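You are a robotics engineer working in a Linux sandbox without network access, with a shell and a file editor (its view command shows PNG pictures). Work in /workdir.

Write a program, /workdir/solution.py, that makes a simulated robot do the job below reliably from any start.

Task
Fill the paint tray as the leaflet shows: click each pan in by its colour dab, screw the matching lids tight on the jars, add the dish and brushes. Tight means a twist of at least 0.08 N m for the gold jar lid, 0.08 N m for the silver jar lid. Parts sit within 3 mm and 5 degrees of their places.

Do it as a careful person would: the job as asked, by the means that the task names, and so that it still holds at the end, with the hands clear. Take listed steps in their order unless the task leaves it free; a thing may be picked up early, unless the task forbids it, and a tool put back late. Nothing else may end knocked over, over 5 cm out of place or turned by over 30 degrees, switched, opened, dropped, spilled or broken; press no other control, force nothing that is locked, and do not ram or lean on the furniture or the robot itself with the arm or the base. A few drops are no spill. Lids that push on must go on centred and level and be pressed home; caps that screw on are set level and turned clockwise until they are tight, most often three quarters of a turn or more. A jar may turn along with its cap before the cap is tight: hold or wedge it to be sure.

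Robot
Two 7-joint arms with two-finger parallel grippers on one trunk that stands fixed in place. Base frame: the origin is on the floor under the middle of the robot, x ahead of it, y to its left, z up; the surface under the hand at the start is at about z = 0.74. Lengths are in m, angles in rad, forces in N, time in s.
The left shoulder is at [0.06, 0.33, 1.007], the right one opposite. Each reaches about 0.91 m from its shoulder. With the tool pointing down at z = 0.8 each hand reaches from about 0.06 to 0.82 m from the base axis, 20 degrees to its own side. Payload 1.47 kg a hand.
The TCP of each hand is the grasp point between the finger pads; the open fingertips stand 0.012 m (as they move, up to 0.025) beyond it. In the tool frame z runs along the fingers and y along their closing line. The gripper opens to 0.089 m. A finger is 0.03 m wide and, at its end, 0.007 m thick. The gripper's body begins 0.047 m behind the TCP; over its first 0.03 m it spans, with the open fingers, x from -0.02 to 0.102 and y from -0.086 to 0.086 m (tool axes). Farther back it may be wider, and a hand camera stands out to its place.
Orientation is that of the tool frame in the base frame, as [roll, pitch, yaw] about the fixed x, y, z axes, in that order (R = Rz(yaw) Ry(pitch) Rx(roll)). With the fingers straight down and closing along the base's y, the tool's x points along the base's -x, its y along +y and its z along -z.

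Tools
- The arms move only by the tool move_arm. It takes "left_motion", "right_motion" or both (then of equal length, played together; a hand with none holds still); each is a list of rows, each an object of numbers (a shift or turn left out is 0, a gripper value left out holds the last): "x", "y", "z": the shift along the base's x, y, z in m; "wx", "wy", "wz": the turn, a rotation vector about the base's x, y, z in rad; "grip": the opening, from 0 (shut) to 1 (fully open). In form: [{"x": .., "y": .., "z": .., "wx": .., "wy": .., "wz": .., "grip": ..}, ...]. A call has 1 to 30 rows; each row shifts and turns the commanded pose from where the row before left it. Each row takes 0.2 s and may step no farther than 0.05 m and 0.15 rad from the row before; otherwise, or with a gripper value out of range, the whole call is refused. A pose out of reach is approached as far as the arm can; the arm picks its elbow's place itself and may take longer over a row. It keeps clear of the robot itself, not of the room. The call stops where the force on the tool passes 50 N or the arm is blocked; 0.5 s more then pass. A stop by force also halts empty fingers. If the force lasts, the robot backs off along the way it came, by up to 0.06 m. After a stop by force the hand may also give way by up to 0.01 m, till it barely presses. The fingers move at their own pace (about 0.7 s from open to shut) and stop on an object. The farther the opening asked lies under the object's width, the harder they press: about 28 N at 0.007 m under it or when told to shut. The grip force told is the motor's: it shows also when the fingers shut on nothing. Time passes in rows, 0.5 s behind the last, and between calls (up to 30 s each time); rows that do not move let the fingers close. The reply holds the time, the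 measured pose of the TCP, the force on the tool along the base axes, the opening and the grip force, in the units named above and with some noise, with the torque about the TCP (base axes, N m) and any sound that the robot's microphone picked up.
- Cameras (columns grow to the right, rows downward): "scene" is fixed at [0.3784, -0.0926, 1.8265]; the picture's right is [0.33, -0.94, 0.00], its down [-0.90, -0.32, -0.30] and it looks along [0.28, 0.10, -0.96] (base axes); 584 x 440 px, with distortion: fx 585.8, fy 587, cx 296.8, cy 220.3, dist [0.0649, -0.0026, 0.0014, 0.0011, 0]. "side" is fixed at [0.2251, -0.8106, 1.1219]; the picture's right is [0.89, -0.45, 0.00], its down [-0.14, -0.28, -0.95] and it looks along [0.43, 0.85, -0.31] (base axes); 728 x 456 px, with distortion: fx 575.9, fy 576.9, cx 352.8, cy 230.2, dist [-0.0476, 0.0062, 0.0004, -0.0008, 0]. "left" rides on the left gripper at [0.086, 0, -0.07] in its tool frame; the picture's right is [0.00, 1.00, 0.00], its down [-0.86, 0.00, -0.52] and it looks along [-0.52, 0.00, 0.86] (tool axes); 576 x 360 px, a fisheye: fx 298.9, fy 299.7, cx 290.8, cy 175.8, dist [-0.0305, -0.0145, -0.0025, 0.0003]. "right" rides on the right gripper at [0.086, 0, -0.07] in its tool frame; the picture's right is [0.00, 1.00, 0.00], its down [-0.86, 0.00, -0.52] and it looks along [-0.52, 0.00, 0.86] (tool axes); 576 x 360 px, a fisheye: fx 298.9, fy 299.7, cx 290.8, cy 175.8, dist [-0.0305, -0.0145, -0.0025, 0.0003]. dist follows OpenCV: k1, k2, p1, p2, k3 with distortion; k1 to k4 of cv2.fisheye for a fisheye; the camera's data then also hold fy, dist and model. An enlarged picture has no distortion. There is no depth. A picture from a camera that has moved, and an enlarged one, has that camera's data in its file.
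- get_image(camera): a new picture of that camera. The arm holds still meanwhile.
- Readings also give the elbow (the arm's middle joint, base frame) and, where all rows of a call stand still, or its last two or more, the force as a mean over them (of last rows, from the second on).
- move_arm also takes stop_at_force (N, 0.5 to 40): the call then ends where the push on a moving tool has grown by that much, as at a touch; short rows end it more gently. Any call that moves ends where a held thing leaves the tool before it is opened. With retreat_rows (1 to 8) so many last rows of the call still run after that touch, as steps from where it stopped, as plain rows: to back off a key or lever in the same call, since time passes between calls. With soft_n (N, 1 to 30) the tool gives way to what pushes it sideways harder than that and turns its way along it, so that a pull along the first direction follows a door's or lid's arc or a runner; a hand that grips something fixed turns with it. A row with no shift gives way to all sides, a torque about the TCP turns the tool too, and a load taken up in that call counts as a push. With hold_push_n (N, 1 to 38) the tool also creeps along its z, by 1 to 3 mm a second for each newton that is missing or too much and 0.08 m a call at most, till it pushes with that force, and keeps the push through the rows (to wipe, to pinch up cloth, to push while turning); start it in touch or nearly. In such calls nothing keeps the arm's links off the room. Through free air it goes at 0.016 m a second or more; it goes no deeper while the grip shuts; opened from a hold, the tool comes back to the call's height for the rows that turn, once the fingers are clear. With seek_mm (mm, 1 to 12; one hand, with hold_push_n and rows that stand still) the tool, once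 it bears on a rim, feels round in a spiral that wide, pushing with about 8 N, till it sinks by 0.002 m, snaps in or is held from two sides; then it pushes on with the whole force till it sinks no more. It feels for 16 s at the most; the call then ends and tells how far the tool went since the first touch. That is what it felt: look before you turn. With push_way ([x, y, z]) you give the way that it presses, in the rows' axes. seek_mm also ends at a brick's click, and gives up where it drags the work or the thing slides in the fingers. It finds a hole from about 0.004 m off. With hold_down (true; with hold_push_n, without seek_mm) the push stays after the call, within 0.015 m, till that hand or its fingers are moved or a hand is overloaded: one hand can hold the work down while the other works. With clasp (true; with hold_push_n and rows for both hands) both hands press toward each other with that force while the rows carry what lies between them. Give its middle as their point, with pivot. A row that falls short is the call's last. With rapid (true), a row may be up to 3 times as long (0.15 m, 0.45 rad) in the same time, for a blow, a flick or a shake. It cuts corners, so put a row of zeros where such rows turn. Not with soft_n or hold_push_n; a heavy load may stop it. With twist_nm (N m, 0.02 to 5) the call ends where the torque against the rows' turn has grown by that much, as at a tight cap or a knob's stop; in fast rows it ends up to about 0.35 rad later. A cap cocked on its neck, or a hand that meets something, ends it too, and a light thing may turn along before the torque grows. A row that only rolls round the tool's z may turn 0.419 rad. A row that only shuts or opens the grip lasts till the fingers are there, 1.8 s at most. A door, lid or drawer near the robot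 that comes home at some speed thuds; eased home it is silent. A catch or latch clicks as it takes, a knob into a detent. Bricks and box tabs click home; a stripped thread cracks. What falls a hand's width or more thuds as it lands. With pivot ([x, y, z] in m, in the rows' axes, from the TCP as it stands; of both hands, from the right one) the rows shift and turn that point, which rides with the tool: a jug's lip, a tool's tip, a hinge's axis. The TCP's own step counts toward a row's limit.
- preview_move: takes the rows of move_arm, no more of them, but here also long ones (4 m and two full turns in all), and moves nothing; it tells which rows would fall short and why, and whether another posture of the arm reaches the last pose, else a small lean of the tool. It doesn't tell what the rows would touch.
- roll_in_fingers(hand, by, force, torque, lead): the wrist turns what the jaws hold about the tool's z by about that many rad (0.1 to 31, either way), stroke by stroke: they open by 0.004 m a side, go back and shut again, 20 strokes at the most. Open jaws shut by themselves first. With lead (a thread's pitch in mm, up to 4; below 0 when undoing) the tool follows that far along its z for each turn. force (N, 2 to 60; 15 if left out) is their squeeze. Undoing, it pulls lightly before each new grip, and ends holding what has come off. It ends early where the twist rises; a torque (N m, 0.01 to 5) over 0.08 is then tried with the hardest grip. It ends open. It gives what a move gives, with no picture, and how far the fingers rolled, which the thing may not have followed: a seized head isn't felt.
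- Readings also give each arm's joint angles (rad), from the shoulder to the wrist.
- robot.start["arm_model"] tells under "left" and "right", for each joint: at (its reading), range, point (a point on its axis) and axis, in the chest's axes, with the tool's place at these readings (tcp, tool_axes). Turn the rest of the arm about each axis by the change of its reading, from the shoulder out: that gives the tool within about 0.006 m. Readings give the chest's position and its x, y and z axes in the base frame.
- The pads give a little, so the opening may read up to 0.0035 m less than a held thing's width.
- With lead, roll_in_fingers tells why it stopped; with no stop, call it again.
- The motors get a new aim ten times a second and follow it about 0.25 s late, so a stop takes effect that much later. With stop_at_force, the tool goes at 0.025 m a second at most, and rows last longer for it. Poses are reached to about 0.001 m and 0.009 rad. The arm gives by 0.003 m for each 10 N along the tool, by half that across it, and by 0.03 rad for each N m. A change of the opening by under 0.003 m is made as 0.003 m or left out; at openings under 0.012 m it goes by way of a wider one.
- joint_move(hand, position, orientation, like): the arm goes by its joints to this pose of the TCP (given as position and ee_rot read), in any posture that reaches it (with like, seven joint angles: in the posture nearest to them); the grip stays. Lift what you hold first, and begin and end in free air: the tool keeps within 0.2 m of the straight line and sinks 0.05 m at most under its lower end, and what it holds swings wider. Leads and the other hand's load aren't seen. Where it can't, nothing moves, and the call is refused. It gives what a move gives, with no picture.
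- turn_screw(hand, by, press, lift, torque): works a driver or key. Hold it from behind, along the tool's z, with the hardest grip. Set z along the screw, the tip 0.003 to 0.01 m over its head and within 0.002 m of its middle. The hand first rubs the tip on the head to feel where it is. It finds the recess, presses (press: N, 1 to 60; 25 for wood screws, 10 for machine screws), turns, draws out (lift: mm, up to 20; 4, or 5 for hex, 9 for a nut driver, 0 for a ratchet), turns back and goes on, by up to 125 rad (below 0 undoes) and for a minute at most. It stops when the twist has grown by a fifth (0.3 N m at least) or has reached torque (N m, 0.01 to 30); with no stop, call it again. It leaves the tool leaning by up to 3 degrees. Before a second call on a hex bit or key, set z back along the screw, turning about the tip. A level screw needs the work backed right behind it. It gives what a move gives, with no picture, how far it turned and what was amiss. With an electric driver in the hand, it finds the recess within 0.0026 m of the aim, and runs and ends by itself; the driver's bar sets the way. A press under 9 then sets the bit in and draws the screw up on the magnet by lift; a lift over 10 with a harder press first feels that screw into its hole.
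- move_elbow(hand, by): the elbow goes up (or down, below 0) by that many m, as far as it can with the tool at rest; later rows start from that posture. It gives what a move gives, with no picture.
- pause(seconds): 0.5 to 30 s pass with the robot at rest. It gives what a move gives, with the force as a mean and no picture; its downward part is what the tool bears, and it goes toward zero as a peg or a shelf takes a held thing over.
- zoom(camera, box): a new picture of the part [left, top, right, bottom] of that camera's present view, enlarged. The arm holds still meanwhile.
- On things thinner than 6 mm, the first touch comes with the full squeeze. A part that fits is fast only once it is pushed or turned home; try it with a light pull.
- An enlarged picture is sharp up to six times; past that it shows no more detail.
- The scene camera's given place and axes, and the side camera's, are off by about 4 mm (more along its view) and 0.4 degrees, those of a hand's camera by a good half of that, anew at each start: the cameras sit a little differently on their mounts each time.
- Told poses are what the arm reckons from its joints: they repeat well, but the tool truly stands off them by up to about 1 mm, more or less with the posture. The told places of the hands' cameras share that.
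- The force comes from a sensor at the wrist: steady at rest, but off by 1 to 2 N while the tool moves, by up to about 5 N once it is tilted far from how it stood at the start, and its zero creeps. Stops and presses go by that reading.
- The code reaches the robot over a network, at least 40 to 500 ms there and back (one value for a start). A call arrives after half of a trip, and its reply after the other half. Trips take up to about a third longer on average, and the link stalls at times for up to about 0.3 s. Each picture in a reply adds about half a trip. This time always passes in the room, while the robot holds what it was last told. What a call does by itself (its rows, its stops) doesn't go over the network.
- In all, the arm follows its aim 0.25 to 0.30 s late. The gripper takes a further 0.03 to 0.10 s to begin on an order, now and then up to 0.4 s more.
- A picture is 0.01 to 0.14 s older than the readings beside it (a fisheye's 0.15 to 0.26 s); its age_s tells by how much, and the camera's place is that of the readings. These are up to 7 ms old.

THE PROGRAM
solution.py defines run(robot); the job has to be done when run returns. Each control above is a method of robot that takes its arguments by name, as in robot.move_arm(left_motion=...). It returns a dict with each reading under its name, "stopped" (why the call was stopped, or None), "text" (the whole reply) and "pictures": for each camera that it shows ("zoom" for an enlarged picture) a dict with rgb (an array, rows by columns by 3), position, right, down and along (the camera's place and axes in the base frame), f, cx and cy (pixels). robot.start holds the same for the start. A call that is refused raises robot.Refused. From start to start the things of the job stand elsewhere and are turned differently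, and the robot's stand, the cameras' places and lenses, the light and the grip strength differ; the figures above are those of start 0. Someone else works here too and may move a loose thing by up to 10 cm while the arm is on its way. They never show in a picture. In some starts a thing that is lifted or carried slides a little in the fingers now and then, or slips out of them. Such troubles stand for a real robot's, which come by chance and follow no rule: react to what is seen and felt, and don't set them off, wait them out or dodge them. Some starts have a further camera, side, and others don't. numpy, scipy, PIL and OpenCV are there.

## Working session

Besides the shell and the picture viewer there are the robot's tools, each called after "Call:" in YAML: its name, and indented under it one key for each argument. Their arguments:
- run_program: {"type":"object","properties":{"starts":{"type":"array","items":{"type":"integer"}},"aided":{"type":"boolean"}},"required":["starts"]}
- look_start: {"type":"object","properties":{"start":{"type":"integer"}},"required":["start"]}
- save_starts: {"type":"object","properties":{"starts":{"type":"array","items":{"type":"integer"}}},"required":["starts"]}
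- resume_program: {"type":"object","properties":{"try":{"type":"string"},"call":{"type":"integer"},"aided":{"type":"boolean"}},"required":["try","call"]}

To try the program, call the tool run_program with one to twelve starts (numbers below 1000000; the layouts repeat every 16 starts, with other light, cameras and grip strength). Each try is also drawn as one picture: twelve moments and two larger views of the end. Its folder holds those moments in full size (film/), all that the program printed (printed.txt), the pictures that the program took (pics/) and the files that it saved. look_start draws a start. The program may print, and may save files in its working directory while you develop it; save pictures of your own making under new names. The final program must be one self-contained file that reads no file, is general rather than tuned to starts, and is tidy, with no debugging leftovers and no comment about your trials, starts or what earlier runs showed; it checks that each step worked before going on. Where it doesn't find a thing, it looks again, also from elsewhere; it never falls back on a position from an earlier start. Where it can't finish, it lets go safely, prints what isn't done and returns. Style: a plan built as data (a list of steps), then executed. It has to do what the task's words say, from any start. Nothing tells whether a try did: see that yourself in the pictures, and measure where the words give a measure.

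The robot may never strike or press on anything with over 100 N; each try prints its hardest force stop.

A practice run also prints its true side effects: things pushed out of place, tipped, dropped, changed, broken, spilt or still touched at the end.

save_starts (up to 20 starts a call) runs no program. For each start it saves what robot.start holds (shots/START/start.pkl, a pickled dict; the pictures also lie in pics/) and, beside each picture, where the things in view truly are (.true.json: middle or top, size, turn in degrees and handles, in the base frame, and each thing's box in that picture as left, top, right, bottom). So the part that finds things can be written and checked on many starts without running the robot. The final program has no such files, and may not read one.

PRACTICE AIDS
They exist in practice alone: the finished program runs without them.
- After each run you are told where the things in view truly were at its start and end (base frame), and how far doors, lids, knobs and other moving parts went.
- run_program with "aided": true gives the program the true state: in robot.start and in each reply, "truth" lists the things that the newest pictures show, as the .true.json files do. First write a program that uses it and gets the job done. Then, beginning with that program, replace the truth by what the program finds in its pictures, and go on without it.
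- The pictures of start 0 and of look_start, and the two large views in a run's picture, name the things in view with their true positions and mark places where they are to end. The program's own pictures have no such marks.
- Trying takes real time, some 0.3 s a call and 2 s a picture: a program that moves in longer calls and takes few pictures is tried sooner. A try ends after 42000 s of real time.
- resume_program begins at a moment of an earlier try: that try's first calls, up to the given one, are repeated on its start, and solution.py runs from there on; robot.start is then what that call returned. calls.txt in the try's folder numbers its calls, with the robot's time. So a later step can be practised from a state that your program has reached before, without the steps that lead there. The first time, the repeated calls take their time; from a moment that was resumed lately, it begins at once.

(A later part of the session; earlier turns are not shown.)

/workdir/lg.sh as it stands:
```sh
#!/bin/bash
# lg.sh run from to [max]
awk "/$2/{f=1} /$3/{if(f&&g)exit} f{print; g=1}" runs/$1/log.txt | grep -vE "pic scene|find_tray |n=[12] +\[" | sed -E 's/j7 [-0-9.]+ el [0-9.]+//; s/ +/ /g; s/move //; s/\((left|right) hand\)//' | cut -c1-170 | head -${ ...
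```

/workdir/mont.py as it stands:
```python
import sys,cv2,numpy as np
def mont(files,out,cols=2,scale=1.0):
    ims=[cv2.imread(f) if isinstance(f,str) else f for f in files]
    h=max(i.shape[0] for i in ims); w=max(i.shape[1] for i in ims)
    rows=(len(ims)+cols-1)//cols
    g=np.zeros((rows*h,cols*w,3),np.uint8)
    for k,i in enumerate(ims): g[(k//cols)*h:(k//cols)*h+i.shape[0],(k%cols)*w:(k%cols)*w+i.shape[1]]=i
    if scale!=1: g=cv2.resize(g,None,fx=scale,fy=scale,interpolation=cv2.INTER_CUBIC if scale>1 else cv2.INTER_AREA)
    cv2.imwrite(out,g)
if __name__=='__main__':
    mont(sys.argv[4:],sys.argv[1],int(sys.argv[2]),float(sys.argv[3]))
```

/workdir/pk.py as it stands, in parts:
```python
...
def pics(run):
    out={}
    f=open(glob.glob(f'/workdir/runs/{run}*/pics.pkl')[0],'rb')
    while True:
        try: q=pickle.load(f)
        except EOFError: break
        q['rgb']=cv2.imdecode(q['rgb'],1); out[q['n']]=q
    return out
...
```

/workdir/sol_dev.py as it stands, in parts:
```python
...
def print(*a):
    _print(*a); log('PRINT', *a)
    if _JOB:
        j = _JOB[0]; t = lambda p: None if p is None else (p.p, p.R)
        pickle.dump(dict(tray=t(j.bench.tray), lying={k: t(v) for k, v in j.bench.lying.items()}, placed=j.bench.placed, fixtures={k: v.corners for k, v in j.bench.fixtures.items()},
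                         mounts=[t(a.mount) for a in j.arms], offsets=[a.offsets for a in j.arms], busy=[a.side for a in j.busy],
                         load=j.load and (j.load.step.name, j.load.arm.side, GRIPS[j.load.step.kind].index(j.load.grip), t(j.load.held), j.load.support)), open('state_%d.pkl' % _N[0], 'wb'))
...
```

```bash
cd /workdir; sed -n 118,160p runs/024_start24/log.txt | cut -c1-220
```

```text
  c74 137.9 move l n=2  [0.641, 0.0633, 0.8166] [-1.489  0.007] F [0.1, 0.0, 0.1] w 0.0 22.6 j7 -1.3 el 1.18
  c75 139.5 move l n=5 stop_=4 [0.6407, 0.0631, 0.7973] [-1.489  0.007] F [0.0, 0.0, 0.2] w 0.0 22.8 j7 -1.3 el 1.17
  c76 140.9 move l n=6 stop_=3 [0.6407, 0.064, 0.7932] [-1.489  0.007] F [-0.1, 0.1, 0.7] w 0.0 21.9 j7 -1.3 el 1.17 stop 4 (left hand): FORCE
  c77 142.3 move l n=4  [0.64, 0.0641, 0.793] [-1.489  0.012] F [0.5, -0.7, 11.0] w 0.0 21.8 j7 -1.3 el 1.17
  c78 143.7 move l n=4  [0.6399, 0.0644, 0.792] [-1.489  0.026] F [3.6, -2.5, 19.3] w 0.0 22.1 j7 -1.3 el 1.17 heard: snap
  c79 144.7 move l n=2  [0.6403, 0.0641, 0.7924] [-1.489  0.003] F [0.0, 0.0, 0.2] w 0.0 23.1 j7 -1.3 el 1.17
  c80 145.8 move l n=2  [0.6406, 0.0644, 0.8169] [-1.489  0.003] F [-0.3, 0.2, 0.2] w 0.0 23.1 j7 -1.3 el 1.17
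  c81 147.0 move l n=1  [0.6404, 0.064, 0.8164] [-1.489  0.003] F [0.0, 0.1, 0.3] w 0.0449 0.0 j7 -1.3 el 1.17
  c82 pic left
   fit find_tray_near <600.8 -35.5 756.1|-85.3 0.0> moved  0.91
   fit find_tray_near <600.8 -35.5 756.0|-85.3 0.0> moved  0.91
   fit sits_right <640.7 64.0 756.0|-85.3 0.0> moved <-0.0 -0.1 0.0|0.0 0.0> 0.63
sits_right -> True 
PERFORM orange pan
RELAY orange pan
free_spot orange pan -> <690.0 260.0 740.0|83.7 0.0> 
TAKE orange pan left grip<0.0 8.1 29.1|-90.0 48.7>
  c83 151.5 move l n=15  [0.8133, 0.0911, 0.8171] [0.109 0.848] F [0.2, 0.0, 0.3] w 0.0308 0.1 j7 0.1 el 1.06
  c84 pic left
   fit locate <820.3 89.9 740.0|95.4 0.0> moved  1.00
  c85 152.7 move l n=2  [0.8121, 0.0892, 0.8169] [0.099 0.848] F [0.3, 0.3, 0.3] w 0.0308 0.1 j7 0.1 el 1.06
  c86 155.8 move l n=12 stop_=4 [0.8122, 0.0899, 0.769] [0.09  0.848] F [0.1, 0.3, 0.4] w 0.0308 0.1 j7 0.1 el 1.03
  c87 156.8 move l n=1  [0.8122, 0.09, 0.7691] [0.095 0.848] F [0.2, 0.3, 0.5] w 0.0192 27.9 j7 0.1 el 1.03
  c88 pic left
fit_in_hand -> (<-16.1 0.0 25.3|-90.0 48.7> 0.4323) 
SET_DOWN <690.0 260.0 740.0|83.7 0.0>
  c89 159.4 move l n=9  [0.6822, 0.2609, 0.8183] [-0.112  0.855] F [0.4, -0.1, 0.2] w 0.0192 28.0 j7 0.1 el 1.22
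  c90 162.0 move l n=10 stop_=4 [0.6821, 0.2614, 0.7808] [-0.11   0.848] F [0.4, -0.1, 0.4] w 0.0192 28.4 j7 0.4 el 1.19
  c91 164.4 move l n=9 stop_=3 [0.6827, 0.2607, 0.7692] [-0.111  0.848] F [0.2, 0.2, 0.4] w 0.0192 27.3 j7 0.6 el 1.17 stop 9 (left hand): FORCE
  c92 165.4 move l n=1  [0.6827, 0.2608, 0.7691] [-0.111  0.848] F [0.3, 0.0, 0.4] w 0.0308 0.1 j7 0.6 el 1.17
  c93 166.7 move l n=3  [0.682, 0.2615, 0.8006] [-0.111  0.848] F [0.0, 0.1, 0.4] w 0.0308 0.0 j7 0.7 el 1.20
TAKE orange pan left grip<3.0 0.0 29.0|0.0 0.0>
  c94 169.9 move l n=15  [0.6868, 0.2619, 0.8052] [0.638 0.444] F [0.3, 0.0, -0.1] w 0.042 0.0 j7 3.1 el 1.08 left hand out of reach, approached as far as the arm can: row 8 (row 8: joint 7 at its end (1 is at the should
PRINT orange pan: the left hand did not arrive (it fell short)
RECOVER
  c95 170.9 move l n=1  [0.6866, 0.262, 0.8048] [0.638 0.446] F [0.1, 0.2, 0.2] w 0.0541 0.0 j7 3.1 el 1.08
  c96 171.8 move l n=3  [0.6857, 0.2618, 0.8114] [0.639 0.444] F [0.1, -0.1, 0.1] w 0.0541 0.0 j7 3.1 el 1.08 left hand out of reach, approached as far as the arm can: row 1 (row 1: joint 7 at its end (1 is at the should
PERFORM orange pan
SURVEY
  c97 172.6 move l n=19  [0.6859, 0.262, 0.8166] [0.632 0.448] F [0.2, 0.3, 0.2] w 0.0541 0.0 j7 3.1 el 1.08 left hand out of reach, approached as far as the arm can: row 1 (row 1: joint 7 at its end (1 is at the shoulde
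PRINT orange pan: the left hand did not arrive (it fell short)
RECOVER
  c98 173.6 move l n=1  [0.6858, 0.2615, 0.8164] [0.632 0.455] F [0.2, 0.2, 0.1] w 0.066 0.1 j7 3.0 el 1.08
```

```bash
cd /workdir; grep -n "c94 \|c96 " runs/024_start24/log.txt; python - <<'E'
import pickle,numpy as np
s=pickle.load(open('shots/0/start.pkl','rb'))
m=s['arm_model']
for k in m:
    print(k)
    v=m[k]
    if isinstance(v,dict):
        for a in v: print('  ',a,np.round(v[a],3).tolist())
    else: print(v)
f=open('runs/024_start24/pics.pkl','rb')
while True:
    try:q=pickle.load(f)
    except EOFError:break
    if q['cam']=='left' and q['n']>60: print(q['n'],q['state']['left_joint angles'],q['state']['left_elbow'],q['state']['left_position'])
E
sed -n 88,96p runs/024_start24/calls.txt | cut -c1-300; ls runs/024_start24
```

```text
150:  c94 169.9 move l n=15  [0.6868, 0.2619, 0.8052] [0.638 0.444] F [0.3, 0.0, -0.1] w 0.042 0.0 j7 3.1 el 1.08 left hand out of reach, approached as far as the arm can: row 8 (row 8: joint 7 at its end (1 is at the shoulder); short by 0.001 m and 0.105 rad)
154:  c96 171.8 move l n=3  [0.6857, 0.2618, 0.8114] [0.639 0.444] F [0.1, -0.1, 0.1] w 0.0541 0.0 j7 3.1 el 1.08 left hand out of reach, approached as far as the arm can: row 1 (row 1: joint 7 at its end (1 is at the shoulder); short by 0.009 m and 0.0 rad)
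left
   at [-0.999, -0.6, 0.799, 2.208, 0.424, 1.395, 2.768]
   range [[-3.054, 3.054], [-2.025, 2.059], [-3.054, 3.054], [-0.052, 3.159], [-3.054, 3.054], [-1.658, 3.107], [-3.054, 3.054]]
   point [[0.06, 0.33, 0.0], [0.06, 0.33, 0.0], [-0.03, 0.191, 0.242], [0.018, 0.196, 0.262], [0.356, 0.294, 0.272], [0.356, 0.294, 0.272], [0.426, 0.322, 0.175]]
   axis [[0.0, 0.0, -1.0], [-0.841, 0.541, 0.0], [0.306, 0.475, -0.825], [-0.266, 0.875, 0.405], [-0.917, -0.359, 0.174], [-0.365, 0.931, 0.0], [-0.0, -0.0, 1.0]]
88 156.9 s zoom
89 159.4 s move_arm
90 162.0 s move_arm
91 164.4 s move_arm
92 165.4 s move_arm
93 166.7 s move_arm
94 169.9 s move_arm
95 170.9 s move_arm
96 171.8 s move_arm
calls.txt
film
film.png
log.txt
pics
pics.pkl
printed.txt
solution.py
state_100.pkl
state_103.pkl
state_94.pkl
state_97.pklTraceback (most recent call last):
  File "<stdin>", line 8, in <module>
    return _wrapfunc(a, 'round', decimals=decimals, out=out)
    return _wrapit(obj, method, *args, **kwds)
    result = getattr(arr, method)(*args, **kwds)
numpy._core._exceptions._UFuncOutputCastingError: Cannot cast ufunc 'multiply' output from dtype('float64') to dtype('bool') with casting rule 'same_kind'
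```

```bash
cd /workdir; python - <<'E'
import pickle,numpy as np
s=pickle.load(open('shots/0/start.pkl','rb'))
m=s['arm_model']
for k in m:
    print(k)
    v=m[k]
    if isinstance(v,dict):
        for a in v: print('  ',a,v[a])
    else: print(v)
f=open('runs/024_start24/pics.pkl','rb')
while True:
    try:q=pickle.load(f)
    except EOFError:break
    if q['cam']=='left' and q['n']>30: print(q['n'],q['state']['left_joint angles'],q['state']['left_elbow'],q['state']['left_position'])
E
python - <<'E'
import pickle,numpy as np,glob
# joint statistics over all pictures
J={'left':[],'right':[]}
for fn in glob.glob('/workdir/runs/024_*/pics.pkl')+glob.glob('/workdir/runs/022_*/pics.pkl'):
    f=open(fn,'rb')
    while True:
        try:q=pickle.load(f)
        except EOFError:break
        if q['cam'] in J: J[q['cam']].append(q['state'][q['cam']+'_joint angles'])
for k in J:
    a=np.array(J[k]); print(k,len(a)); print(np.percentile(a,[0,2,50,98,100],axis=0).round(2))
E
```

```text
left
   at [-0.99868, -0.60004, 0.79936, 2.20767, 0.42359, 1.39522, 2.76827]
   range [[-3.05433, 3.05433], [-2.02458, 2.05949], [-3.05433, 3.05433], [-0.05236, 3.15905], [-3.05433, 3.05433], [-1.65806, 3.10669], [-3.05433, 3.05433]]
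   point [[0.06, 0.33, 0.0], [0.06, 0.33, 0.0], [-0.0296, 0.1909, 0.2418], [0.0184, 0.1959, 0.2625], [0.3555, 0.2938, 0.2723], [0.3555, 0.2938, 0.2723], [0.4263, 0.3215, 0.1754]]
   axis [[0.0, 0.0, -1.0], [-0.8408, 0.5414, 0.0], [0.3057, 0.4748, -0.8253], [-0.2659, 0.8749, 0.4049], [-0.9168, -0.3593, 0.1743], [-0.3648, 0.9311, 0.0001], [-0.0003, -0.0002, 1.0]]
   slides [False, False, False, False, False, False, False]
   tcp [0.4264, 0.3216, 0.0256]
   tool_axes [[-1.0, -0.0002, -0.0003], [-0.0002, 1.0, 0.0002], [0.0003, 0.0002, -1.0]]
right
   at [0.52849, 0.0075, 0.06702, 1.82177, -0.00052, 1.31231, -2.54626]
   range [[-3.05433, 3.05433], [-2.02458, 2.05949], [-3.05433, 3.05433], [-0.05236, 3.15905], [-3.05433, 3.05433], [-1.65806, 3.10669], [-3.05433, 3.05433]]
   point [[0.06, -0.33, 0.0], [0.06, -0.33, 0.0], [0.0619, -0.3289, 0.293], [0.1054, -0.2994, 0.2926], [0.3959, -0.1026, 0.28], [0.3959, -0.1026, 0.28], [0.4588, -0.06, 0.183]]
   axis [[0.0, 0.0, 1.0], [-0.5042, 0.8636, 0.0], [0.0065, 0.0038, 1.0], [-0.5608, 0.8279, 0.0005], [0.8004, 0.5423, -0.2555], [-0.5609, 0.8279, 0.0], [0.0, 0.0001, -1.0]]
   slides [False, False, False, False, False, False, False]
   tcp [0.4588, -0.06, 0.0332]
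   tool_axes [[-1.0, -0.0002, 0.0], [-0.0002, 1.0, 0.0001], [0.0, 0.0001, -1.0]]
36 [-2.751, -0.398, 2.611, 2.091, 0.3, 0.728, 1.107] [0.214, 0.295, 1.259] [0.5594, 0.39, 0.8051]
40 [-2.616, -0.532, 2.482, 2.087, 0.515, 0.688, 0.97] [0.236, 0.2649, 1.238] [0.5595, 0.3887, 0.769]
42 [-2.367, -0.771, 2.628, 1.491, 0.417, 0.991, -1.344] [0.2479, 0.183, 1.1849] [0.6394, 0.0921, 0.8096]
58 [-2.328, -0.775, 2.573, 1.487, 0.466, 1.014, -1.363] [0.243, 0.178, 1.1849] [0.6395, 0.0911, 0.8169]
61 [-2.836, -0.634, 2.775, 1.688, 0.279, 0.873, 1.176] [0.2692, 0.2839, 1.214] [0.6533, 0.331, 0.8046]
65 [-2.595, -0.796, 2.477, 1.676, 0.606, 0.887, 1.004] [0.2799, 0.2339, 1.1832] [0.6526, 0.33, 0.7689]
67 [-2.36, -0.812, 2.655, 1.41, 0.408, 1.021, -1.279] [0.2511, 0.175, 1.175] [0.6407, 0.0615, 0.8097]
82 [-2.299, -0.826, 2.557, 1.41, 0.489, 1.052, -1.326] [0.2451, 0.166, 1.1741] [0.6404, 0.064, 0.8164]
84 [-2.166, -1.285, 2.232, 1.299, 0.96, 0.209, 0.105] [0.2572, 0.113, 1.0592] [0.8133, 0.0911, 0.8171]
88 [-2.213, -1.358, 2.309, 1.246, 0.995, 0.133, 0.075] [0.267, 0.1179, 1.034] [0.8122, 0.09, 0.7691]
left 511
[[-2.84 -1.36 -0.86  0.78 -1.59  0.13 -2.16]
 [-1.49 -0.36 -0.59  0.83 -0.78  0.51 -1.95]
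 [ 0.32  0.68  0.11  1.56 -0.06  0.93  0.08]
 [ 1.01  1.18  1.96  2.39  0.49  1.3   2.02]
 [ 1.19  1.45  2.78  2.74  1.    1.51  2.21]]
right 377
[[-2.94 -1.31 -2.74  0.83 -1.27  0.45 -2.23]
 [-2.71 -1.14 -2.46  0.87 -0.8   0.56 -1.94]
 [ 0.43  0.43 -0.15  1.67  0.13  0.97  0.04]
 [ 2.99  1.13  2.64  2.42  0.8   1.33  1.98]
 [ 3.06  1.37  3.03  2.67  1.14  1.46  2.33]]
```

```bash
cd /workdir; cat pk.py off.py; ./lg.sh 024_start25 "PERFORM silver jar" "not done" 40 | cut -c1-250; ./lg.sh 024_start20 "PERFORM second brush" "not done" 22 | cut -c1-250
```

```text
import pickle,cv2,numpy as np,glob
def pics(run):
    out={}
    f=open(glob.glob(f'/workdir/runs/{run}*/pics.pkl')[0],'rb')
    while True:
        try: q=pickle.load(f)
        except EOFError: break
        q['rgb']=cv2.imdecode(q['rgb'],1); out[q['n']]=q
    return out
if __name__=='__main__':
    import sys; from mont import mont
    p=pics(sys.argv[1]); ns=[int(a) for a in sys.argv[4:]] or list(p)
    ims=[]
    for n in ns:
        im=np.ascontiguousarray(p[n]['rgb'][:,:,::-1]); cv2.putText(im,str(n),(5,25),0,0.9,(0,255,255),2); ims.append(im)
    mont(ims,'v/a.png',int(sys.argv[2]),float(sys.argv[3]))
import sys; sys.path.insert(0,'/workdir')
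import glob as _g
exec(''.join(open(f).read() for f in sorted(_g.glob('/workdir/src/[a-g]_*.py')) if 'survey0' not in f))
from pk import pics
from mont import mont
import pickle
class FakeArm:
    def __init__(s,q):
        st=q['state']; h=q['cam']; s.side=h
        s.pose=Pose(st[h+'_position'],Rot.from_euler('xyz',st[h+'_ee_rot']).as_matrix()); s.width=st[h+'_gripper_width']
        q=dict(q,position=q['position']+q.get('offsets',{}).get(h,0))
        s.pose=View(q).told*EYE.inv()
        s.mount=Pose(*q['mounts'][h]) if h in q['mounts'] else Pose()
        s.view=View(q,s.mount,[s.pose(b) for b in finger_bodies(s.width)]); s.view.tool=s.pose
def draw(view,items,centre=None,r=110,k=3):
    im=np.clip(view.rgb,0,255).astype(np.uint8)[:,:,::-1]
    im=np.clip((im/255.)**0.7*255,0,255).astype(np.uint8)
    if centre is None: u0=v0=0
    else:
        u0,v0=np.clip(view.project(centre).astype(int)-r,0,None); im=im[v0:v0+2*r,u0:u0+2*r]
    im=cv2.resize(im,None,fx=k,fy=k,interpolation=cv2.INTER_CUBIC)
    for parts,pose,col in items:
        o=Outline(view,parts,pose,step=0.8*MM)
        for u,v in view.project(pose(o.points)): cv2.circle(im,(int((u-u0+.5)*k),int((v-v0+.5)*k)),1,col,-1)
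    return im
def fmt(x): return '<%.2f %.2f %.2f|%.1f %.1f>' % (*(x.p / MM), np.degrees(x.yaw), np.degrees(x.lean))
PERFORM silver jar
TAKE silver jar right grip<0.0 0.0 37.3|-90.0 0.0>
 c459 711.9 r n=8 [0.4982, -0.3748, 0.8207] [-0.625 0.003] F [0.1, -0.2, 0.7] w 0.05 0.1 
 c460 pic right
 fit locate <500.0 -376.7 740.0|53.9 0.0> moved 0.87
 c462 716.2 r n=12 stop_=4 [0.5001, -0.3771, 0.7768] [-0.632 0.003] F [0.0, -0.1, 0.8] w 0.05 0.0 
 c464 pic right
fit_in_hand -> (<-0.1 -0.0 36.5|-90.0 0.0> 0.7904) 
 c465 719.8 r n=8 [0.6347, -0.2664, 0.8335] [-0.021 0.006] F [0.2, -0.2, 0.4] w 0.0 21.2 stop 8 : the held thing left the tool; the commanded pose is now the measured one
PRINT silver jar: the right hand did not arrive (stopped in row 8 : the held thing left the tool; the commanded pose is now the measured one)
RECOVER
 c467 721.9 r n=3 [0.6344, -0.2668, 0.8639] [-0.021 0.006] F [0.5, -0.3, 0.2] w 0.0119 0.0 
 c468 725.7 r n=16 [0.2198, -0.5198, 1.0745] [0.499 0.004] F [0.2, -0.1, 0.7] w 0.0119 0.1 
PERFORM second brush
TAKE second brush right grip<0.0 0.0 27.3|0.0 0.0>
 c516 1029.4 r n=14 [0.7388, -0.2908, 0.825] [-1.567 0.003] F [0.2, 0.0, 1.0] w 0.0216 0.0 
 c517 pic right
 fit locate <739.2 -289.8 751.0|-90.4 0.0> moved 0.62
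 c519 1034.5 r n=12 stop_=4 [0.7388, -0.2894, 0.779] [-1.576 0.003] F [0.0, -0.3, 1.1] w 0.0216 0.0 
 c521 pic right
fit_in_hand -> (<0.6 0.0 28.0|0.0 0.0> 0.5553) 
 c522 1039.8 r n=15 [0.5541, -0.1068, 0.8288] [-0.155 0.002] F [-0.2, -0.5, 0.9] w 0.0 22.9 stop 13 : the held thing left the tool; the commanded pose is now the measured
PRINT second brush: the right hand did not arrive (stopped in row 13 : the held thing left the tool; the commanded pose is now the measured one)
RECOVER
 c524 1042.4 r n=3 [0.5541, -0.1066, 0.8584] [-0.155 0.002] F [0.2, -0.3, 1.0] w 0.012 0.1 
PERFORM second brush
SURVEY
 c525 1046.7 r n=17 [0.2193, -0.521, 1.0752] [0.501 0. ] F [0.1, -0.3, 1.0] w 0.012 0.0 
 c533 1059.1 r n=18 [0.5361, -0.0355, 0.9057] [0.553 0.002] F [-0.2, -0.3, 1.2] w 0.0883 0.1 
 c534 pic right
 fit find_tray_near <580.4 -3.7 756.7|1.2 0.0> moved 0.85
 fit find_tray_near <580.2 -3.7 756.0|1.1 0.0> moved 0.82
TAKE second brush right grip<0.0 0.0 27.3|0.0 0.0>
 c535 1063.2 r n=9 [0.5325, -0.2733, 0.8267] [-0.267 0.006] F [0.0, -0.5, 1.3] w 0.0223 0.1 
 c536 pic right
```

```bash
cd /workdir; python pk.py 024_start23 4 0.55 365 389 412 435 441 463 470 477; python -c "
from PIL import Image; print(Image.open('v/a.png').size)"
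```

```text
(1267, 634)
```

View /workdir/v/a.png

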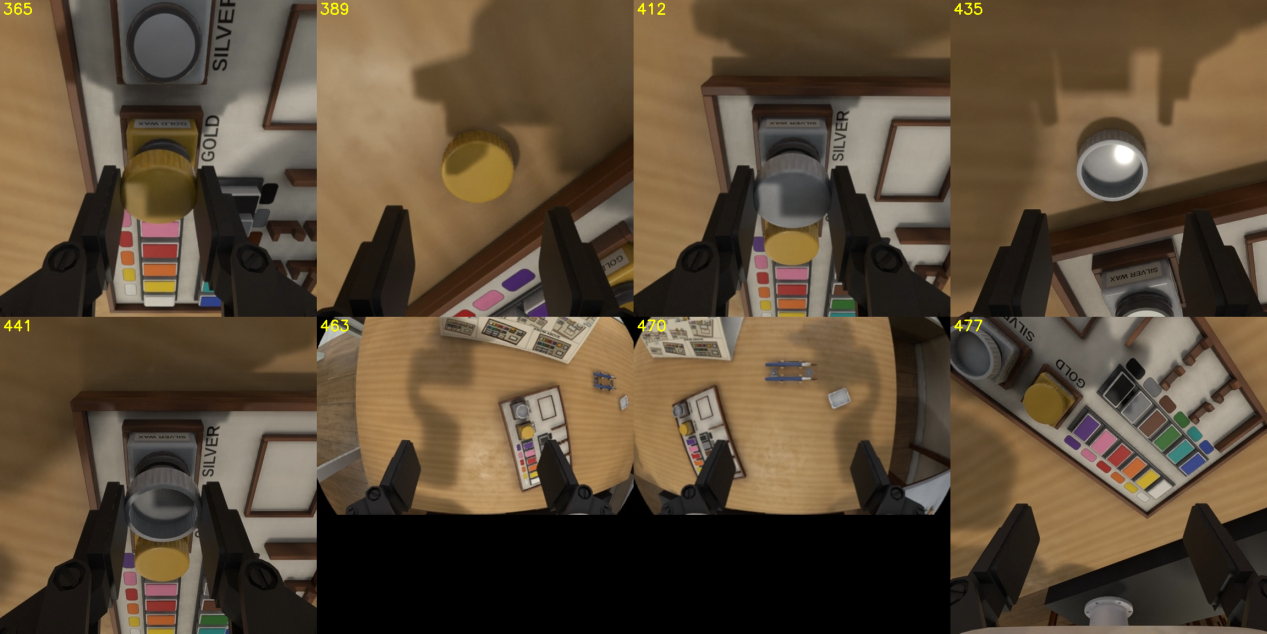

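```bash
cd /workdir; ls runs/024_start25/film runs/024_start23/film; python -c "
from PIL import Image; print(Image.open('runs/024_start25/film.png').size)"
```

```text
runs/024_start23/film:
00_0s.png
01_34s.png
02_74s.png
03_114s.png
04_162s.png
05_200s.png
06_279s.png
07_344s.png
08_485s.png
09_710s.png
10_787s.png
11_881s.png

runs/024_start25/film:
00_0s.png
01_21s.png
02_72s.png
03_99s.png
04_140s.png
05_174s.png
06_246s.png
07_320s.png
08_416s.png
09_518s.png
10_674s.png
11_726s.png
(1280, 1000)
```

View /workdir/runs/024_start25/film.png

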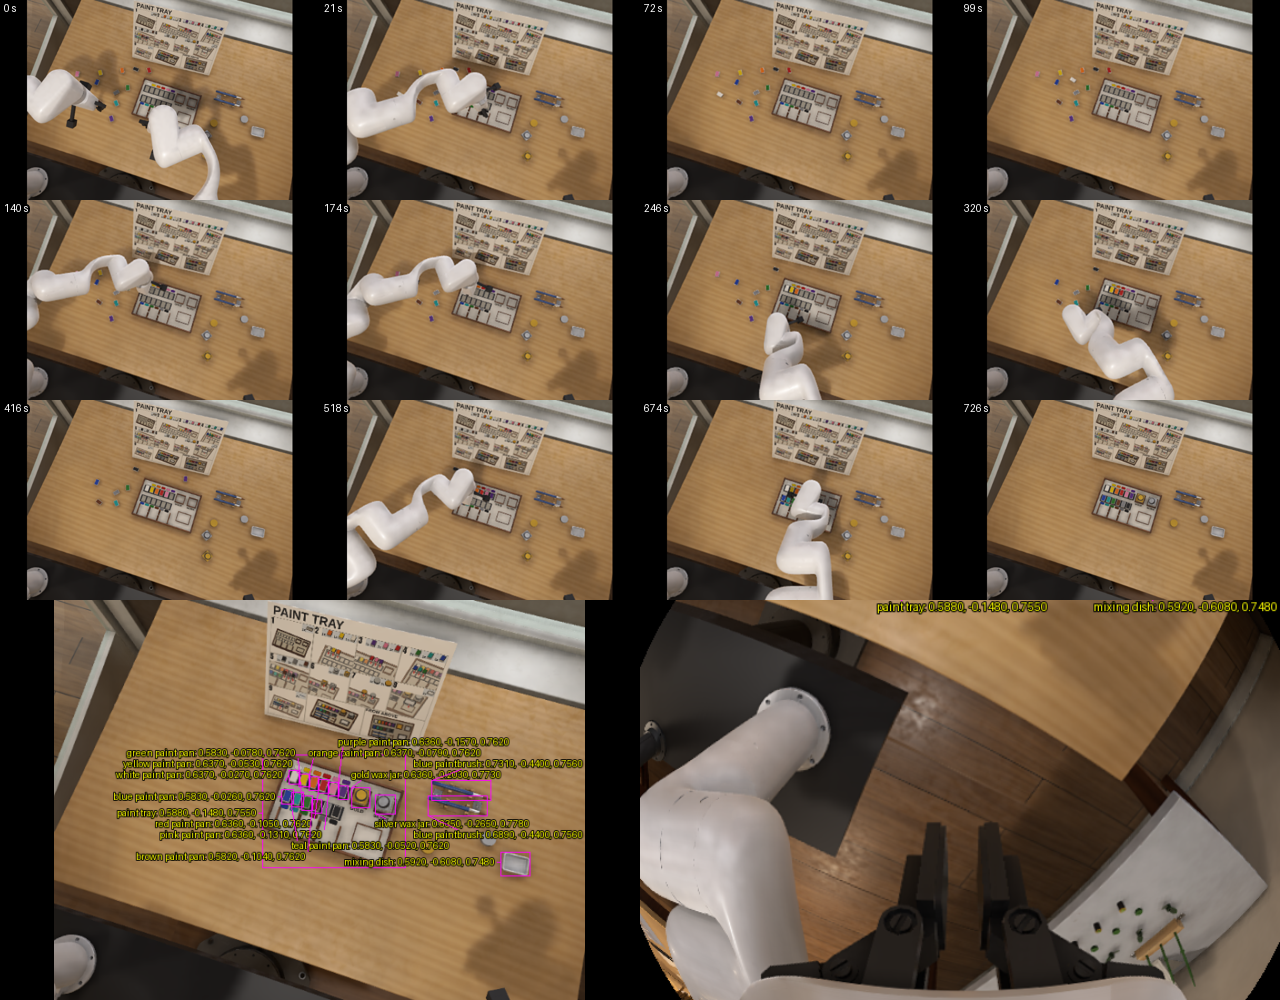

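```bash
cd /workdir; cat > solution.py <<'E'
import numpy as np
def show(tag, r):
    print(tag, r['clock'], r['right_position'], np.round(r['right_ee_rot'],3), r['right_ft_force'], r['right_gripper_width'], '|', ' / '.join(l for l in r['text'].split('\n') if not l.startswith(('left_','right_','clock','chest','left j','right j','stops so'))))
def run(robot):
    show('start', robot.start)
    print(robot.preview_move(right_motion=[{'z':0.1},{'wz':3.0},{'x':0.5}])['text'])
    r = robot.move_arm(right_motion=[{'x':0.0}]*3, hold_push_n=8, seek_mm=3); show('seek', r)
    r = robot.move_arm(right_motion=[{'x':0.0}]*3); show('still', r)
    r = robot.roll_in_fingers(hand='right', by=12.0, force=25, torque=0.18, lead=3.0); show('roll', r)
E
```

```text
(no output)
```

Call:
resume_program:
  try: "024_start23"
  call: 370

```text
start 23: the program ran to its end; ended at 601 s after 4 calls; force stops 0; side effects: none; picture: runs/025_start23/film.png
truly, at the start (base frame, m): paint tray middle [0.503, 0.047, 0.755], turned 17.0 degrees; gold wax jar middle [0.419, -0.236, 0.757], turned 29.0 degrees; silver wax jar middle [0.495, -0.204, 0.757], turned -110.0 degrees; mixing dish middle [0.635, -0.38, 0.748], turned 113.0 degrees; blue paintbrush middle [0.689, -0.24, 0.756], turned -90.0 degrees; blue paintbrush middle [0.731, -0.24, 0.756], turned -90.0 degrees; white paint pan middle [0.62, 0.539, 0.746], turned -144.0 degrees; yellow paint pan middle [0.388, 0.353, 0.746], turned -20.0 degrees; orange paint pan middle [0.695, 0.316, 0.746], turned -26.0 degrees; red paint pan middle [0.624, 0.239, 0.746], turned -90.0 degrees; pink paint pan middle [0.766, 0.473, 0.746], turned 144.0 degrees; purple paint pan middle [0.534, 0.305, 0.746], turned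 -5.0 degrees; blue paint pan middle [0.627, 0.353, 0.746], turned 101.0 degrees; teal paint pan middle [0.432, 0.269, 0.746], turned -161.0 degrees; green paint pan middle [0.67, 0.248, 0.746], turned -164.0 degrees; brown paint pan middle [0.517, 0.444, 0.746], turned 45.0 degrees
truly, at the end (base frame, m): paint tray middle [0.501, 0.047, 0.755], turned 17.0 degrees; gold wax jar middle [0.54, 0.109, 0.773], turned 16.0 degrees; silver wax jar middle [0.601, 0.126, 0.773], turned -73.0 degrees; mixing dish middle [0.635, -0.38, 0.748], turned 113.0 degrees; blue paintbrush middle [0.689, -0.24, 0.756], turned -90.0 degrees; blue paintbrush middle [0.731, -0.24, 0.756], turned -90.0 degrees; white paint pan middle [0.371, 0.058, 0.762], turned -163.0 degrees; yellow paint pan middle [0.396, 0.065, 0.762], turned 17.0 degrees; orange paint pan middle [0.421, 0.073, 0.762], turned 17.0 degrees; red paint pan middle [0.446, 0.08, 0.762], turned 17.0 degrees; pink paint pan middle [0.47, 0.087, 0.762], turned -163.0 degrees; purple paint pan middle [0.495, 0.095, 0.762], turned 17.0 degrees; blue paint pan middle [0.386, 0.006, 0.762], turned -163.0 degrees; teal paint pan middle [0.411, 0.013, 0.762], turned -163.0 degrees; green paint pan middle [0.436, 0.021, 0.762], turned -163.0 degrees; brown paint pan middle [0.461, 0.028, 0.762], turned 17.0 degrees
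start 531.8 [0.5377, 0.1082, 0.8186] [3.138e+00 2.000e-03 2.840e-01] [-0.3, 0.2, 1.0] 0.036 | stopped in row 4 (right hand): the force on the tool changed by as much as was asked; the commanded pose now lies on the row's line, as far along as the tool got
right hand would fall short: row 3 (row 3: the arm is stretched; short by 0.423 m and 0.0 rad; no clear posture reaches the last pose from here)
seek 549.4 [0.5368, 0.1067, 0.8148] [ 3.133 -0.014  0.26 ] [4.4, 1.5, 7.8] 0.036 | the right tool went since the first touch: [-0.0017, -0.0018, 0.0001]
still 550.6 [0.5368, 0.1067, 0.8148] [ 3.133 -0.014  0.26 ] [4.3, 1.7, 8.2] 0.036 | 
roll 600.6 [0.5397, 0.1076, 0.814] [3.129 0.019 1.033] [0.1, 0.4, 0.3] 0.0536 | fingers rolled: 9.495 / strokes: 6 / stopped: the twist at the wrist rose to the torque asked for
```

```bash
cd /workdir; ls runs | tail -3; cat > solution.py <<'E'
import numpy as np
def show(tag, r):
    print(tag, r['clock'], r['right_position'], np.round(r['right_ee_rot'],3), r['right_ft_force'], r['right_gripper_width'], '|', ' / '.join(l for l in r['text'].split('\n') if not l.startswith(('left_','right_','clock','chest','left j','right j','stops so')))[:70])
def run(robot):
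    r = robot.start
    def go(p, n, **k):
        d = (np.array(p) - r['right_position']) / n
        return robot.move_arm(right_motion=[dict(x=d[0], y=d[1], z=d[2])] * n + ([{'x': 0.0}] if not k else []), **k)
    # lid centre true at tool about (538.7, 108.0); goal z 810.2
    for dx, dy in ((-4, 0), (0, 3), (-2.5, 0), (0, -2), (-1.5, 0), (0, 1.2)):
        p = np.array([0.5387 + dx / 1000, 0.108 + dy / 1000, 0.824])
        r = go(p, 2); r = go(p, 1); show('above %s %s' % (dx, dy), r)
        r = go(p - [0, 0, 0.016], 8, stop_at_force=3); show('  touch', r)
        r = robot.move_arm(right_motion=[dict(z=-0.001)] * 10, stop_at_force=6); show('  push', r)
        if r['right_position'][2] < 0.8165: break
        r = robot.move_arm(right_motion=[dict(z=0.002)] * 5 + [{'x': 0.0}] * 2); show('  lifted', r)
    robot.zoom(camera='right', box=[150, 60, 430, 340])
E
```

```text
024_start25
024_start27
025_start23
```

Call:
resume_program:
  try: "024_start23"
  call: 367

```text
start 23: the program ran to its end; ended at 564 s after 25 calls; force stops 0; side effects: colours gold lid is still touched; picture: runs/026_start23/film.png
truly, at the start (base frame, m): paint tray middle [0.503, 0.047, 0.755], turned 17.0 degrees; gold wax jar middle [0.419, -0.236, 0.757], turned 29.0 degrees; silver wax jar middle [0.495, -0.204, 0.757], turned -110.0 degrees; mixing dish middle [0.635, -0.38, 0.748], turned 113.0 degrees; blue paintbrush middle [0.689, -0.24, 0.756], turned -90.0 degrees; blue paintbrush middle [0.731, -0.24, 0.756], turned -90.0 degrees; white paint pan middle [0.62, 0.539, 0.746], turned -144.0 degrees; yellow paint pan middle [0.388, 0.353, 0.746], turned -20.0 degrees; orange paint pan middle [0.695, 0.316, 0.746], turned -26.0 degrees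; red paint pan middle [0.624, 0.239, 0.746], turned -90.0 degrees; pink paint pan middle [0.766, 0.473, 0.746], turned 144.0 degrees; purple paint pan middle [0.534, 0.305, 0.746], turned -5.0 degrees; blue paint pan middle [0.627, 0.353, 0.746], turned 101.0 degrees; teal paint pan middle [0.432, 0.269, 0.746], turned -161.0 degrees; green paint pan middle [0.67, 0.248, 0.746], turned -164.0 degrees; brown paint pan middle [0.517, 0.444, 0.746], turned 45.0 degrees
truly, at the end (base frame, m): paint tray middle [0.502, 0.047, 0.755], turned 17.0 degrees; gold wax jar middle [0.54, 0.109, 0.774], turned 17.0 degrees; silver wax jar middle [0.601, 0.127, 0.773], turned -73.0 degrees; mixing dish middle [0.635, -0.38, 0.748], turned 113.0 degrees; blue paintbrush middle [0.689, -0.24, 0.756], turned -90.0 degrees; blue paintbrush middle [0.731, -0.24, 0.756], turned -90.0 degrees; white paint pan middle [0.371, 0.058, 0.762], turned -163.0 degrees; yellow paint pan middle [0.396, 0.066, 0.762], turned 17.0 degrees; orange paint pan middle [0.421, 0.073, 0.762], turned 17.0 degrees; red paint pan middle [0.446, 0.081, 0.762], turned 17.0 degrees; pink paint pan middle [0.471, 0.088, 0.762], turned -163.0 degrees; purple paint pan middle [0.496, 0.096, 0.762], turned 17.0 degrees; blue paint pan middle [0.387, 0.007, 0.762], turned -163.0 degrees; teal paint pan middle [0.412, 0.014, 0.762], turned -163.0 degrees; green paint pan middle [0.437, 0.022, 0.762], turned -163.0 degrees; brown paint pan middle [0.462, 0.029, 0.762], turned 17.0 degrees
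 0.8239] [3.138e+00 2.000e-03 2.860e-01] [0.0, 0.0, 0.4] 0.036 | 
  touch 531.8 [0.5343, 0.1079, 0.8192] [3.138e+00 2.000e-03 2.840e-01] [0.2, 0.1, 0.9] 0.036 | stopped in row 4 (right hand): the force on the tool changed by as muc
  push 533.5 [0.5347, 0.1082, 0.8192] [3.138 0.004 0.284] [-0.2, -0.2, 1.0] 0.036 | stopped in row 6 (right hand): the force on the tool changed by as muc
  lifted 535.5 [0.5344, 0.1083, 0.8292] [3.138e+00 2.000e-03 2.860e-01] [-0.2, 0.3, 0.2] 0.036 | 
above 0 3 537.6 [0.5388, 0.1113, 0.8246] [3.138e+00 2.000e-03 2.860e-01] [-0.2, -0.2, 0.6] 0.036 | 
  touch 539.2 [0.5394, 0.1114, 0.819] [3.138e+00 2.000e-03 2.860e-01] [0.1, -0.1, 0.7] 0.036 | stopped in row 5 (right hand): the force on the tool changed by as muc
  push 541.0 [0.5394, 0.1115, 0.819] [3.138e+00 2.000e-03 2.840e-01] [-0.2, 0.0, 1.0] 0.036 | stopped in row 7 (right hand): the force on the tool changed by as muc
  lifted 543.0 [0.539, 0.111, 0.8289] [3.138e+00 2.000e-03 2.860e-01] [0.0, 0.1, 0.0] 0.036 | 
above -2.5 0 545.2 [0.5361, 0.1073, 0.8238] [3.138e+00 2.000e-03 2.860e-01] [-0.1, 0.3, 0.2] 0.036 | 
  touch 546.8 [0.5361, 0.1075, 0.8189] [3.138e+00 2.000e-03 2.840e-01] [0.0, 0.2, 0.7] 0.036 | stopped in row 5 (right hand): the force on the tool changed by as muc
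  push 548.5 [0.5366, 0.1079, 0.8189] [3.138e+00 2.000e-03 2.860e-01] [-0.4, -0.1, 1.3] 0.036 | stopped in row 6 (right hand): the force on the tool changed by as muc
  lifted 550.5 [0.5361, 0.1077, 0.8286] [3.138e+00 2.000e-03 2.860e-01] [-0.5, 0.3, 0.4] 0.036 | 
above 0 -2 552.6 [0.5384, 0.1059, 0.8241] [3.138e+00 2.000e-03 2.860e-01] [0.0, 0.3, 0.3] 0.036 | 
  touch 554.1 [0.5385, 0.1058, 0.8189] [3.138 0.004 0.284] [0.1, -0.2, 0.9] 0.036 | stopped in row 5 (right hand): the force on the tool changed by as muc
  push 556.0 [0.5388, 0.1061, 0.8188] [-3.141e+00 -2.000e-03  2.860e-01] [-0.1, -0.3, 0.9] 0.036 | stopped in row 6 (right hand): the force on the tool changed by as muc
  lifted 557.9 [0.5381, 0.1058, 0.8288] [-3.141e+00 -2.000e-03  2.860e-01] [-0.2, 0.2, 0.1] 0.036 | 
above -1.5 0 560.1 [0.5369, 0.1076, 0.8242] [-3.141e+00 -2.000e-03  2.860e-01] [-0.1, -0.1, 0.4] 0.036 | 
  touch 561.6 [0.5373, 0.1073, 0.8188] [-3.141e+00 -2.000e-03  2.860e-01] [-0.2, 0.1, 0.8] 0.036 | stopped in row 5 (right hand): the force on the tool changed by as muc
  push 563.8 [0.5378, 0.1072, 0.815] [ 3.141 -0.005  0.284] [2.2, 1.1, 0.6] 0.036 | stopped in row 8 (right hand): the force on the tool changed by as muc
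```

```bash
cd /workdir; cat > solution.py <<'E'
import numpy as np
def show(tag, r):
    print(tag, r['clock'], r['right_position'], np.round(r['right_ee_rot'],3), r['right_ft_force'], r['right_gripper_width'], r['right_joint angles'], '|', ' / '.join(l for l in r['text'].split('\n') if not l.startswith(('left_','right_','clock','chest','left j','right j','stops so')))[:200])
def run(robot):
    r = robot.start; show('start', r)
    r = robot.roll_in_fingers(hand='right', by=-14.0, force=25, lead=-3.0); show('undo loose', r)
    r = robot.move_arm(right_motion=[dict(z=0.004)] * 5, stop_at_force=4); show('lift', r)
    robot.zoom(camera='right', box=[150, 60, 430, 340])
    r = robot.move_arm(right_motion=[dict(z=-0.002)] * 20, stop_at_force=6); show('down', r)
    r = robot.roll_in_fingers(hand='right', by=12.0, force=25, torque=0.18, lead=3.0); show('roll', r)
    r = robot.move_arm(right_motion=[dict(grip=0)]); show('grip', r)
    r = robot.roll_in_fingers(hand='right', by=-14.0, force=25, lead=-3.0, torque=0.5); show('undo tight', r)
    r = robot.move_arm(right_motion=[dict(z=0.004)] * 5, stop_at_force=4); show('lift', r)
    robot.zoom(camera='right', box=[150, 60, 430, 340])
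    r = robot.move_arm(right_motion=[dict(z=0.03)] * 3); show('up', r)
    r = robot.joint_move(hand='right', position=[0.45, -0.33, 0.95], orientation=[np.pi, 0, 0], like=[3.0, -0.3, 3.0, 1.7, 0, 1.2, 0]); show('flip', r)
    r = robot.joint_move(hand='right', position=[0.45, -0.33, 0.95], orientation=[np.pi, 0, 0], like=[0, 0.3, 0, 1.7, 0, 1.2, 0]); show('plain', r)
E
python pk.py 024_start20 3 0.7 517 521 536
```

```text
(no output)
```

Call:
resume_program:
  try: "024_start23"
  call: 400

```text
start 23: the program ran to its end; ended at 702 s after 12 calls; force stops 0; side effects: none; picture: runs/027_start23/film.png
truly, at the start (base frame, m): paint tray middle [0.503, 0.047, 0.755], turned 17.0 degrees; gold wax jar middle [0.419, -0.236, 0.757], turned 29.0 degrees; silver wax jar middle [0.495, -0.204, 0.757], turned -110.0 degrees; mixing dish middle [0.635, -0.38, 0.748], turned 113.0 degrees; blue paintbrush middle [0.689, -0.24, 0.756], turned -90.0 degrees; blue paintbrush middle [0.731, -0.24, 0.756], turned -90.0 degrees; white paint pan middle [0.62, 0.539, 0.746], turned -144.0 degrees; yellow paint pan middle [0.388, 0.353, 0.746], turned -20.0 degrees; orange paint pan middle [0.695, 0.316, 0.746], turned -26.0 degrees; red paint pan middle [0.624, 0.239, 0.746], turned -90.0 degrees; pink paint pan middle [0.766, 0.473, 0.746], turned 144.0 degrees; purple paint pan middle [0.534, 0.305, 0.746], turned -5.0 degrees; blue paint pan middle [0.627, 0.353, 0.746], turned 101.0 degrees; teal paint pan middle [0.432, 0.269, 0.746], turned -161.0 degrees; green paint pan middle [0.67, 0.248, 0.746], turned -164.0 degrees; brown paint pan middle [0.517, 0.444, 0.746], turned 45.0 degrees
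truly, at the end (base frame, m): paint tray middle [0.504, 0.045, 0.755], turned 19.0 degrees; gold wax jar middle [0.54, 0.108, 0.773], turned 18.0 degrees; silver wax jar middle [0.6, 0.128, 0.773], turned -71.0 degrees; mixing dish middle [0.635, -0.38, 0.748], turned 113.0 degrees; blue paintbrush middle [0.689, -0.24, 0.756], turned -90.0 degrees; blue paintbrush middle [0.731, -0.24, 0.756], turned -90.0 degrees; white paint pan middle [0.373, 0.05, 0.762], turned -161.0 degrees; yellow paint pan middle [0.398, 0.059, 0.762], turned 19.0 degrees; orange paint pan middle [0.422, 0.067, 0.762], turned 19.0 degrees; red paint pan middle [0.447, 0.076, 0.762], turned 19.0 degrees; pink paint pan middle [0.471, 0.084, 0.762], turned -161.0 degrees; purple paint pan middle [0.496, 0.093, 0.762], turned 19.0 degrees; blue paint pan middle [0.391, -0.001, 0.762], turned -161.0 degrees; teal paint pan middle [0.415, 0.008, 0.762], turned -161.0 degrees; green paint pan middle [0.44, 0.016, 0.762], turned -161.0 degrees; brown paint pan middle [0.464, 0.025, 0.762], turned 19.0 degrees
start 607.0 [0.5408, 0.1083, 0.8137] [-3.138  0.     0.283] [1.2, 0.6, 1.2] 0.036 [0.97, 0.81, -0.335, 1.347, 0.284, 1.03, 0.304] | stopped in row 8 (right hand): the force on the tool changed by as much as was asked; the commanded pose now lies on the row's line, as far along as the tool got
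undo loose 660.8 [0.5401, 0.1074, 0.8192] [-3.136 -0.004  1.522] [-0.1, 0.0, 0.4] 0.0536 [0.642, 0.775, 0.136, 1.354, -0.105, 1.019, -0.728] | fingers rolled: -6.877 / strokes: 6 / stopped: it turns too hard, or the strokes slip, at about 0.84 N m
lift 662.3 [0.54, 0.1071, 0.8391] [-3.136 -0.004  1.522] [0.1, -0.1, 0.4] 0.0536 [0.639, 0.749, 0.14, 1.342, -0.101, 1.059, -0.73] | 
down 667.0 [0.5398, 0.107, 0.7987] [-3.136 -0.004  1.522] [0.1, 0.0, 0.7] 0.0536 [0.641, 0.805, 0.136, 1.367, -0.112, 0.979, -0.724] | 
roll 679.3 [0.5401, 0.1073, 0.7992] [-3.136 -0.005  1.435] [0.0, 0.0, 0.6] 0.072 [0.648, 0.801, 0.126, 1.37, -0.099, 0.976, -0.642] | fingers rolled: 0.035 / strokes: 2 / stopped: the twist at the wrist rose to the torque asked for
grip 681.0 [0.5402, 0.1073, 0.7992] [-3.136 -0.007  1.435] [0.0, 0.0, 0.5] 0.048 [0.646, 0.801, 0.126, 1.37, -0.099, 0.976, -0.644] | 
undo tight 693.9 [0.5399, 0.1075, 0.8002] [-3.135e+00 -2.000e-03  1.876e+00] [0.4, -0.2, 0.6] 0.07 [0.586, 0.813, 0.215, 1.356, -0.182, 0.998, -1.04] | fingers rolled: -0.367 / strokes: 2 / stopped: the twist at the wrist rose to the torque asked for
lift 695.5 [0.5394, 0.1071, 0.8206] [-3.135e+00 -2.000e-03  1.876e+00] [-0.2, -0.2, 0.3] 0.07 [0.583, 0.784, 0.222, 1.347, -0.176, 1.035, -1.044] | 
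up 697.5 [0.5397, 0.1067, 0.9094] [-3.135e+00 -2.000e-03  1.876e+00] [0.3, 0.1, 0.6] 0.07 [0.581, 0.696, 0.241, 1.234, -0.159, 1.236, -1.056] | 
flip 700.3 [0.4503, -0.3296, 0.9502] [ 3.136e+00  2.000e-03 -1.000e-03] [0.0, -0.1, 0.6] 0.07 [0.017, -0.244, -0.012, 2.346, -0.009, 1.04, 0.01] | 
plain 701.9 [0.4504, -0.3297, 0.9502] [ 3.136e+00  2.000e-03 -1.000e-03] [0.1, -0.1, 0.5] 0.07 [0.017, -0.244, -0.012, 2.347, -0.009, 1.04, 0.01] |
```

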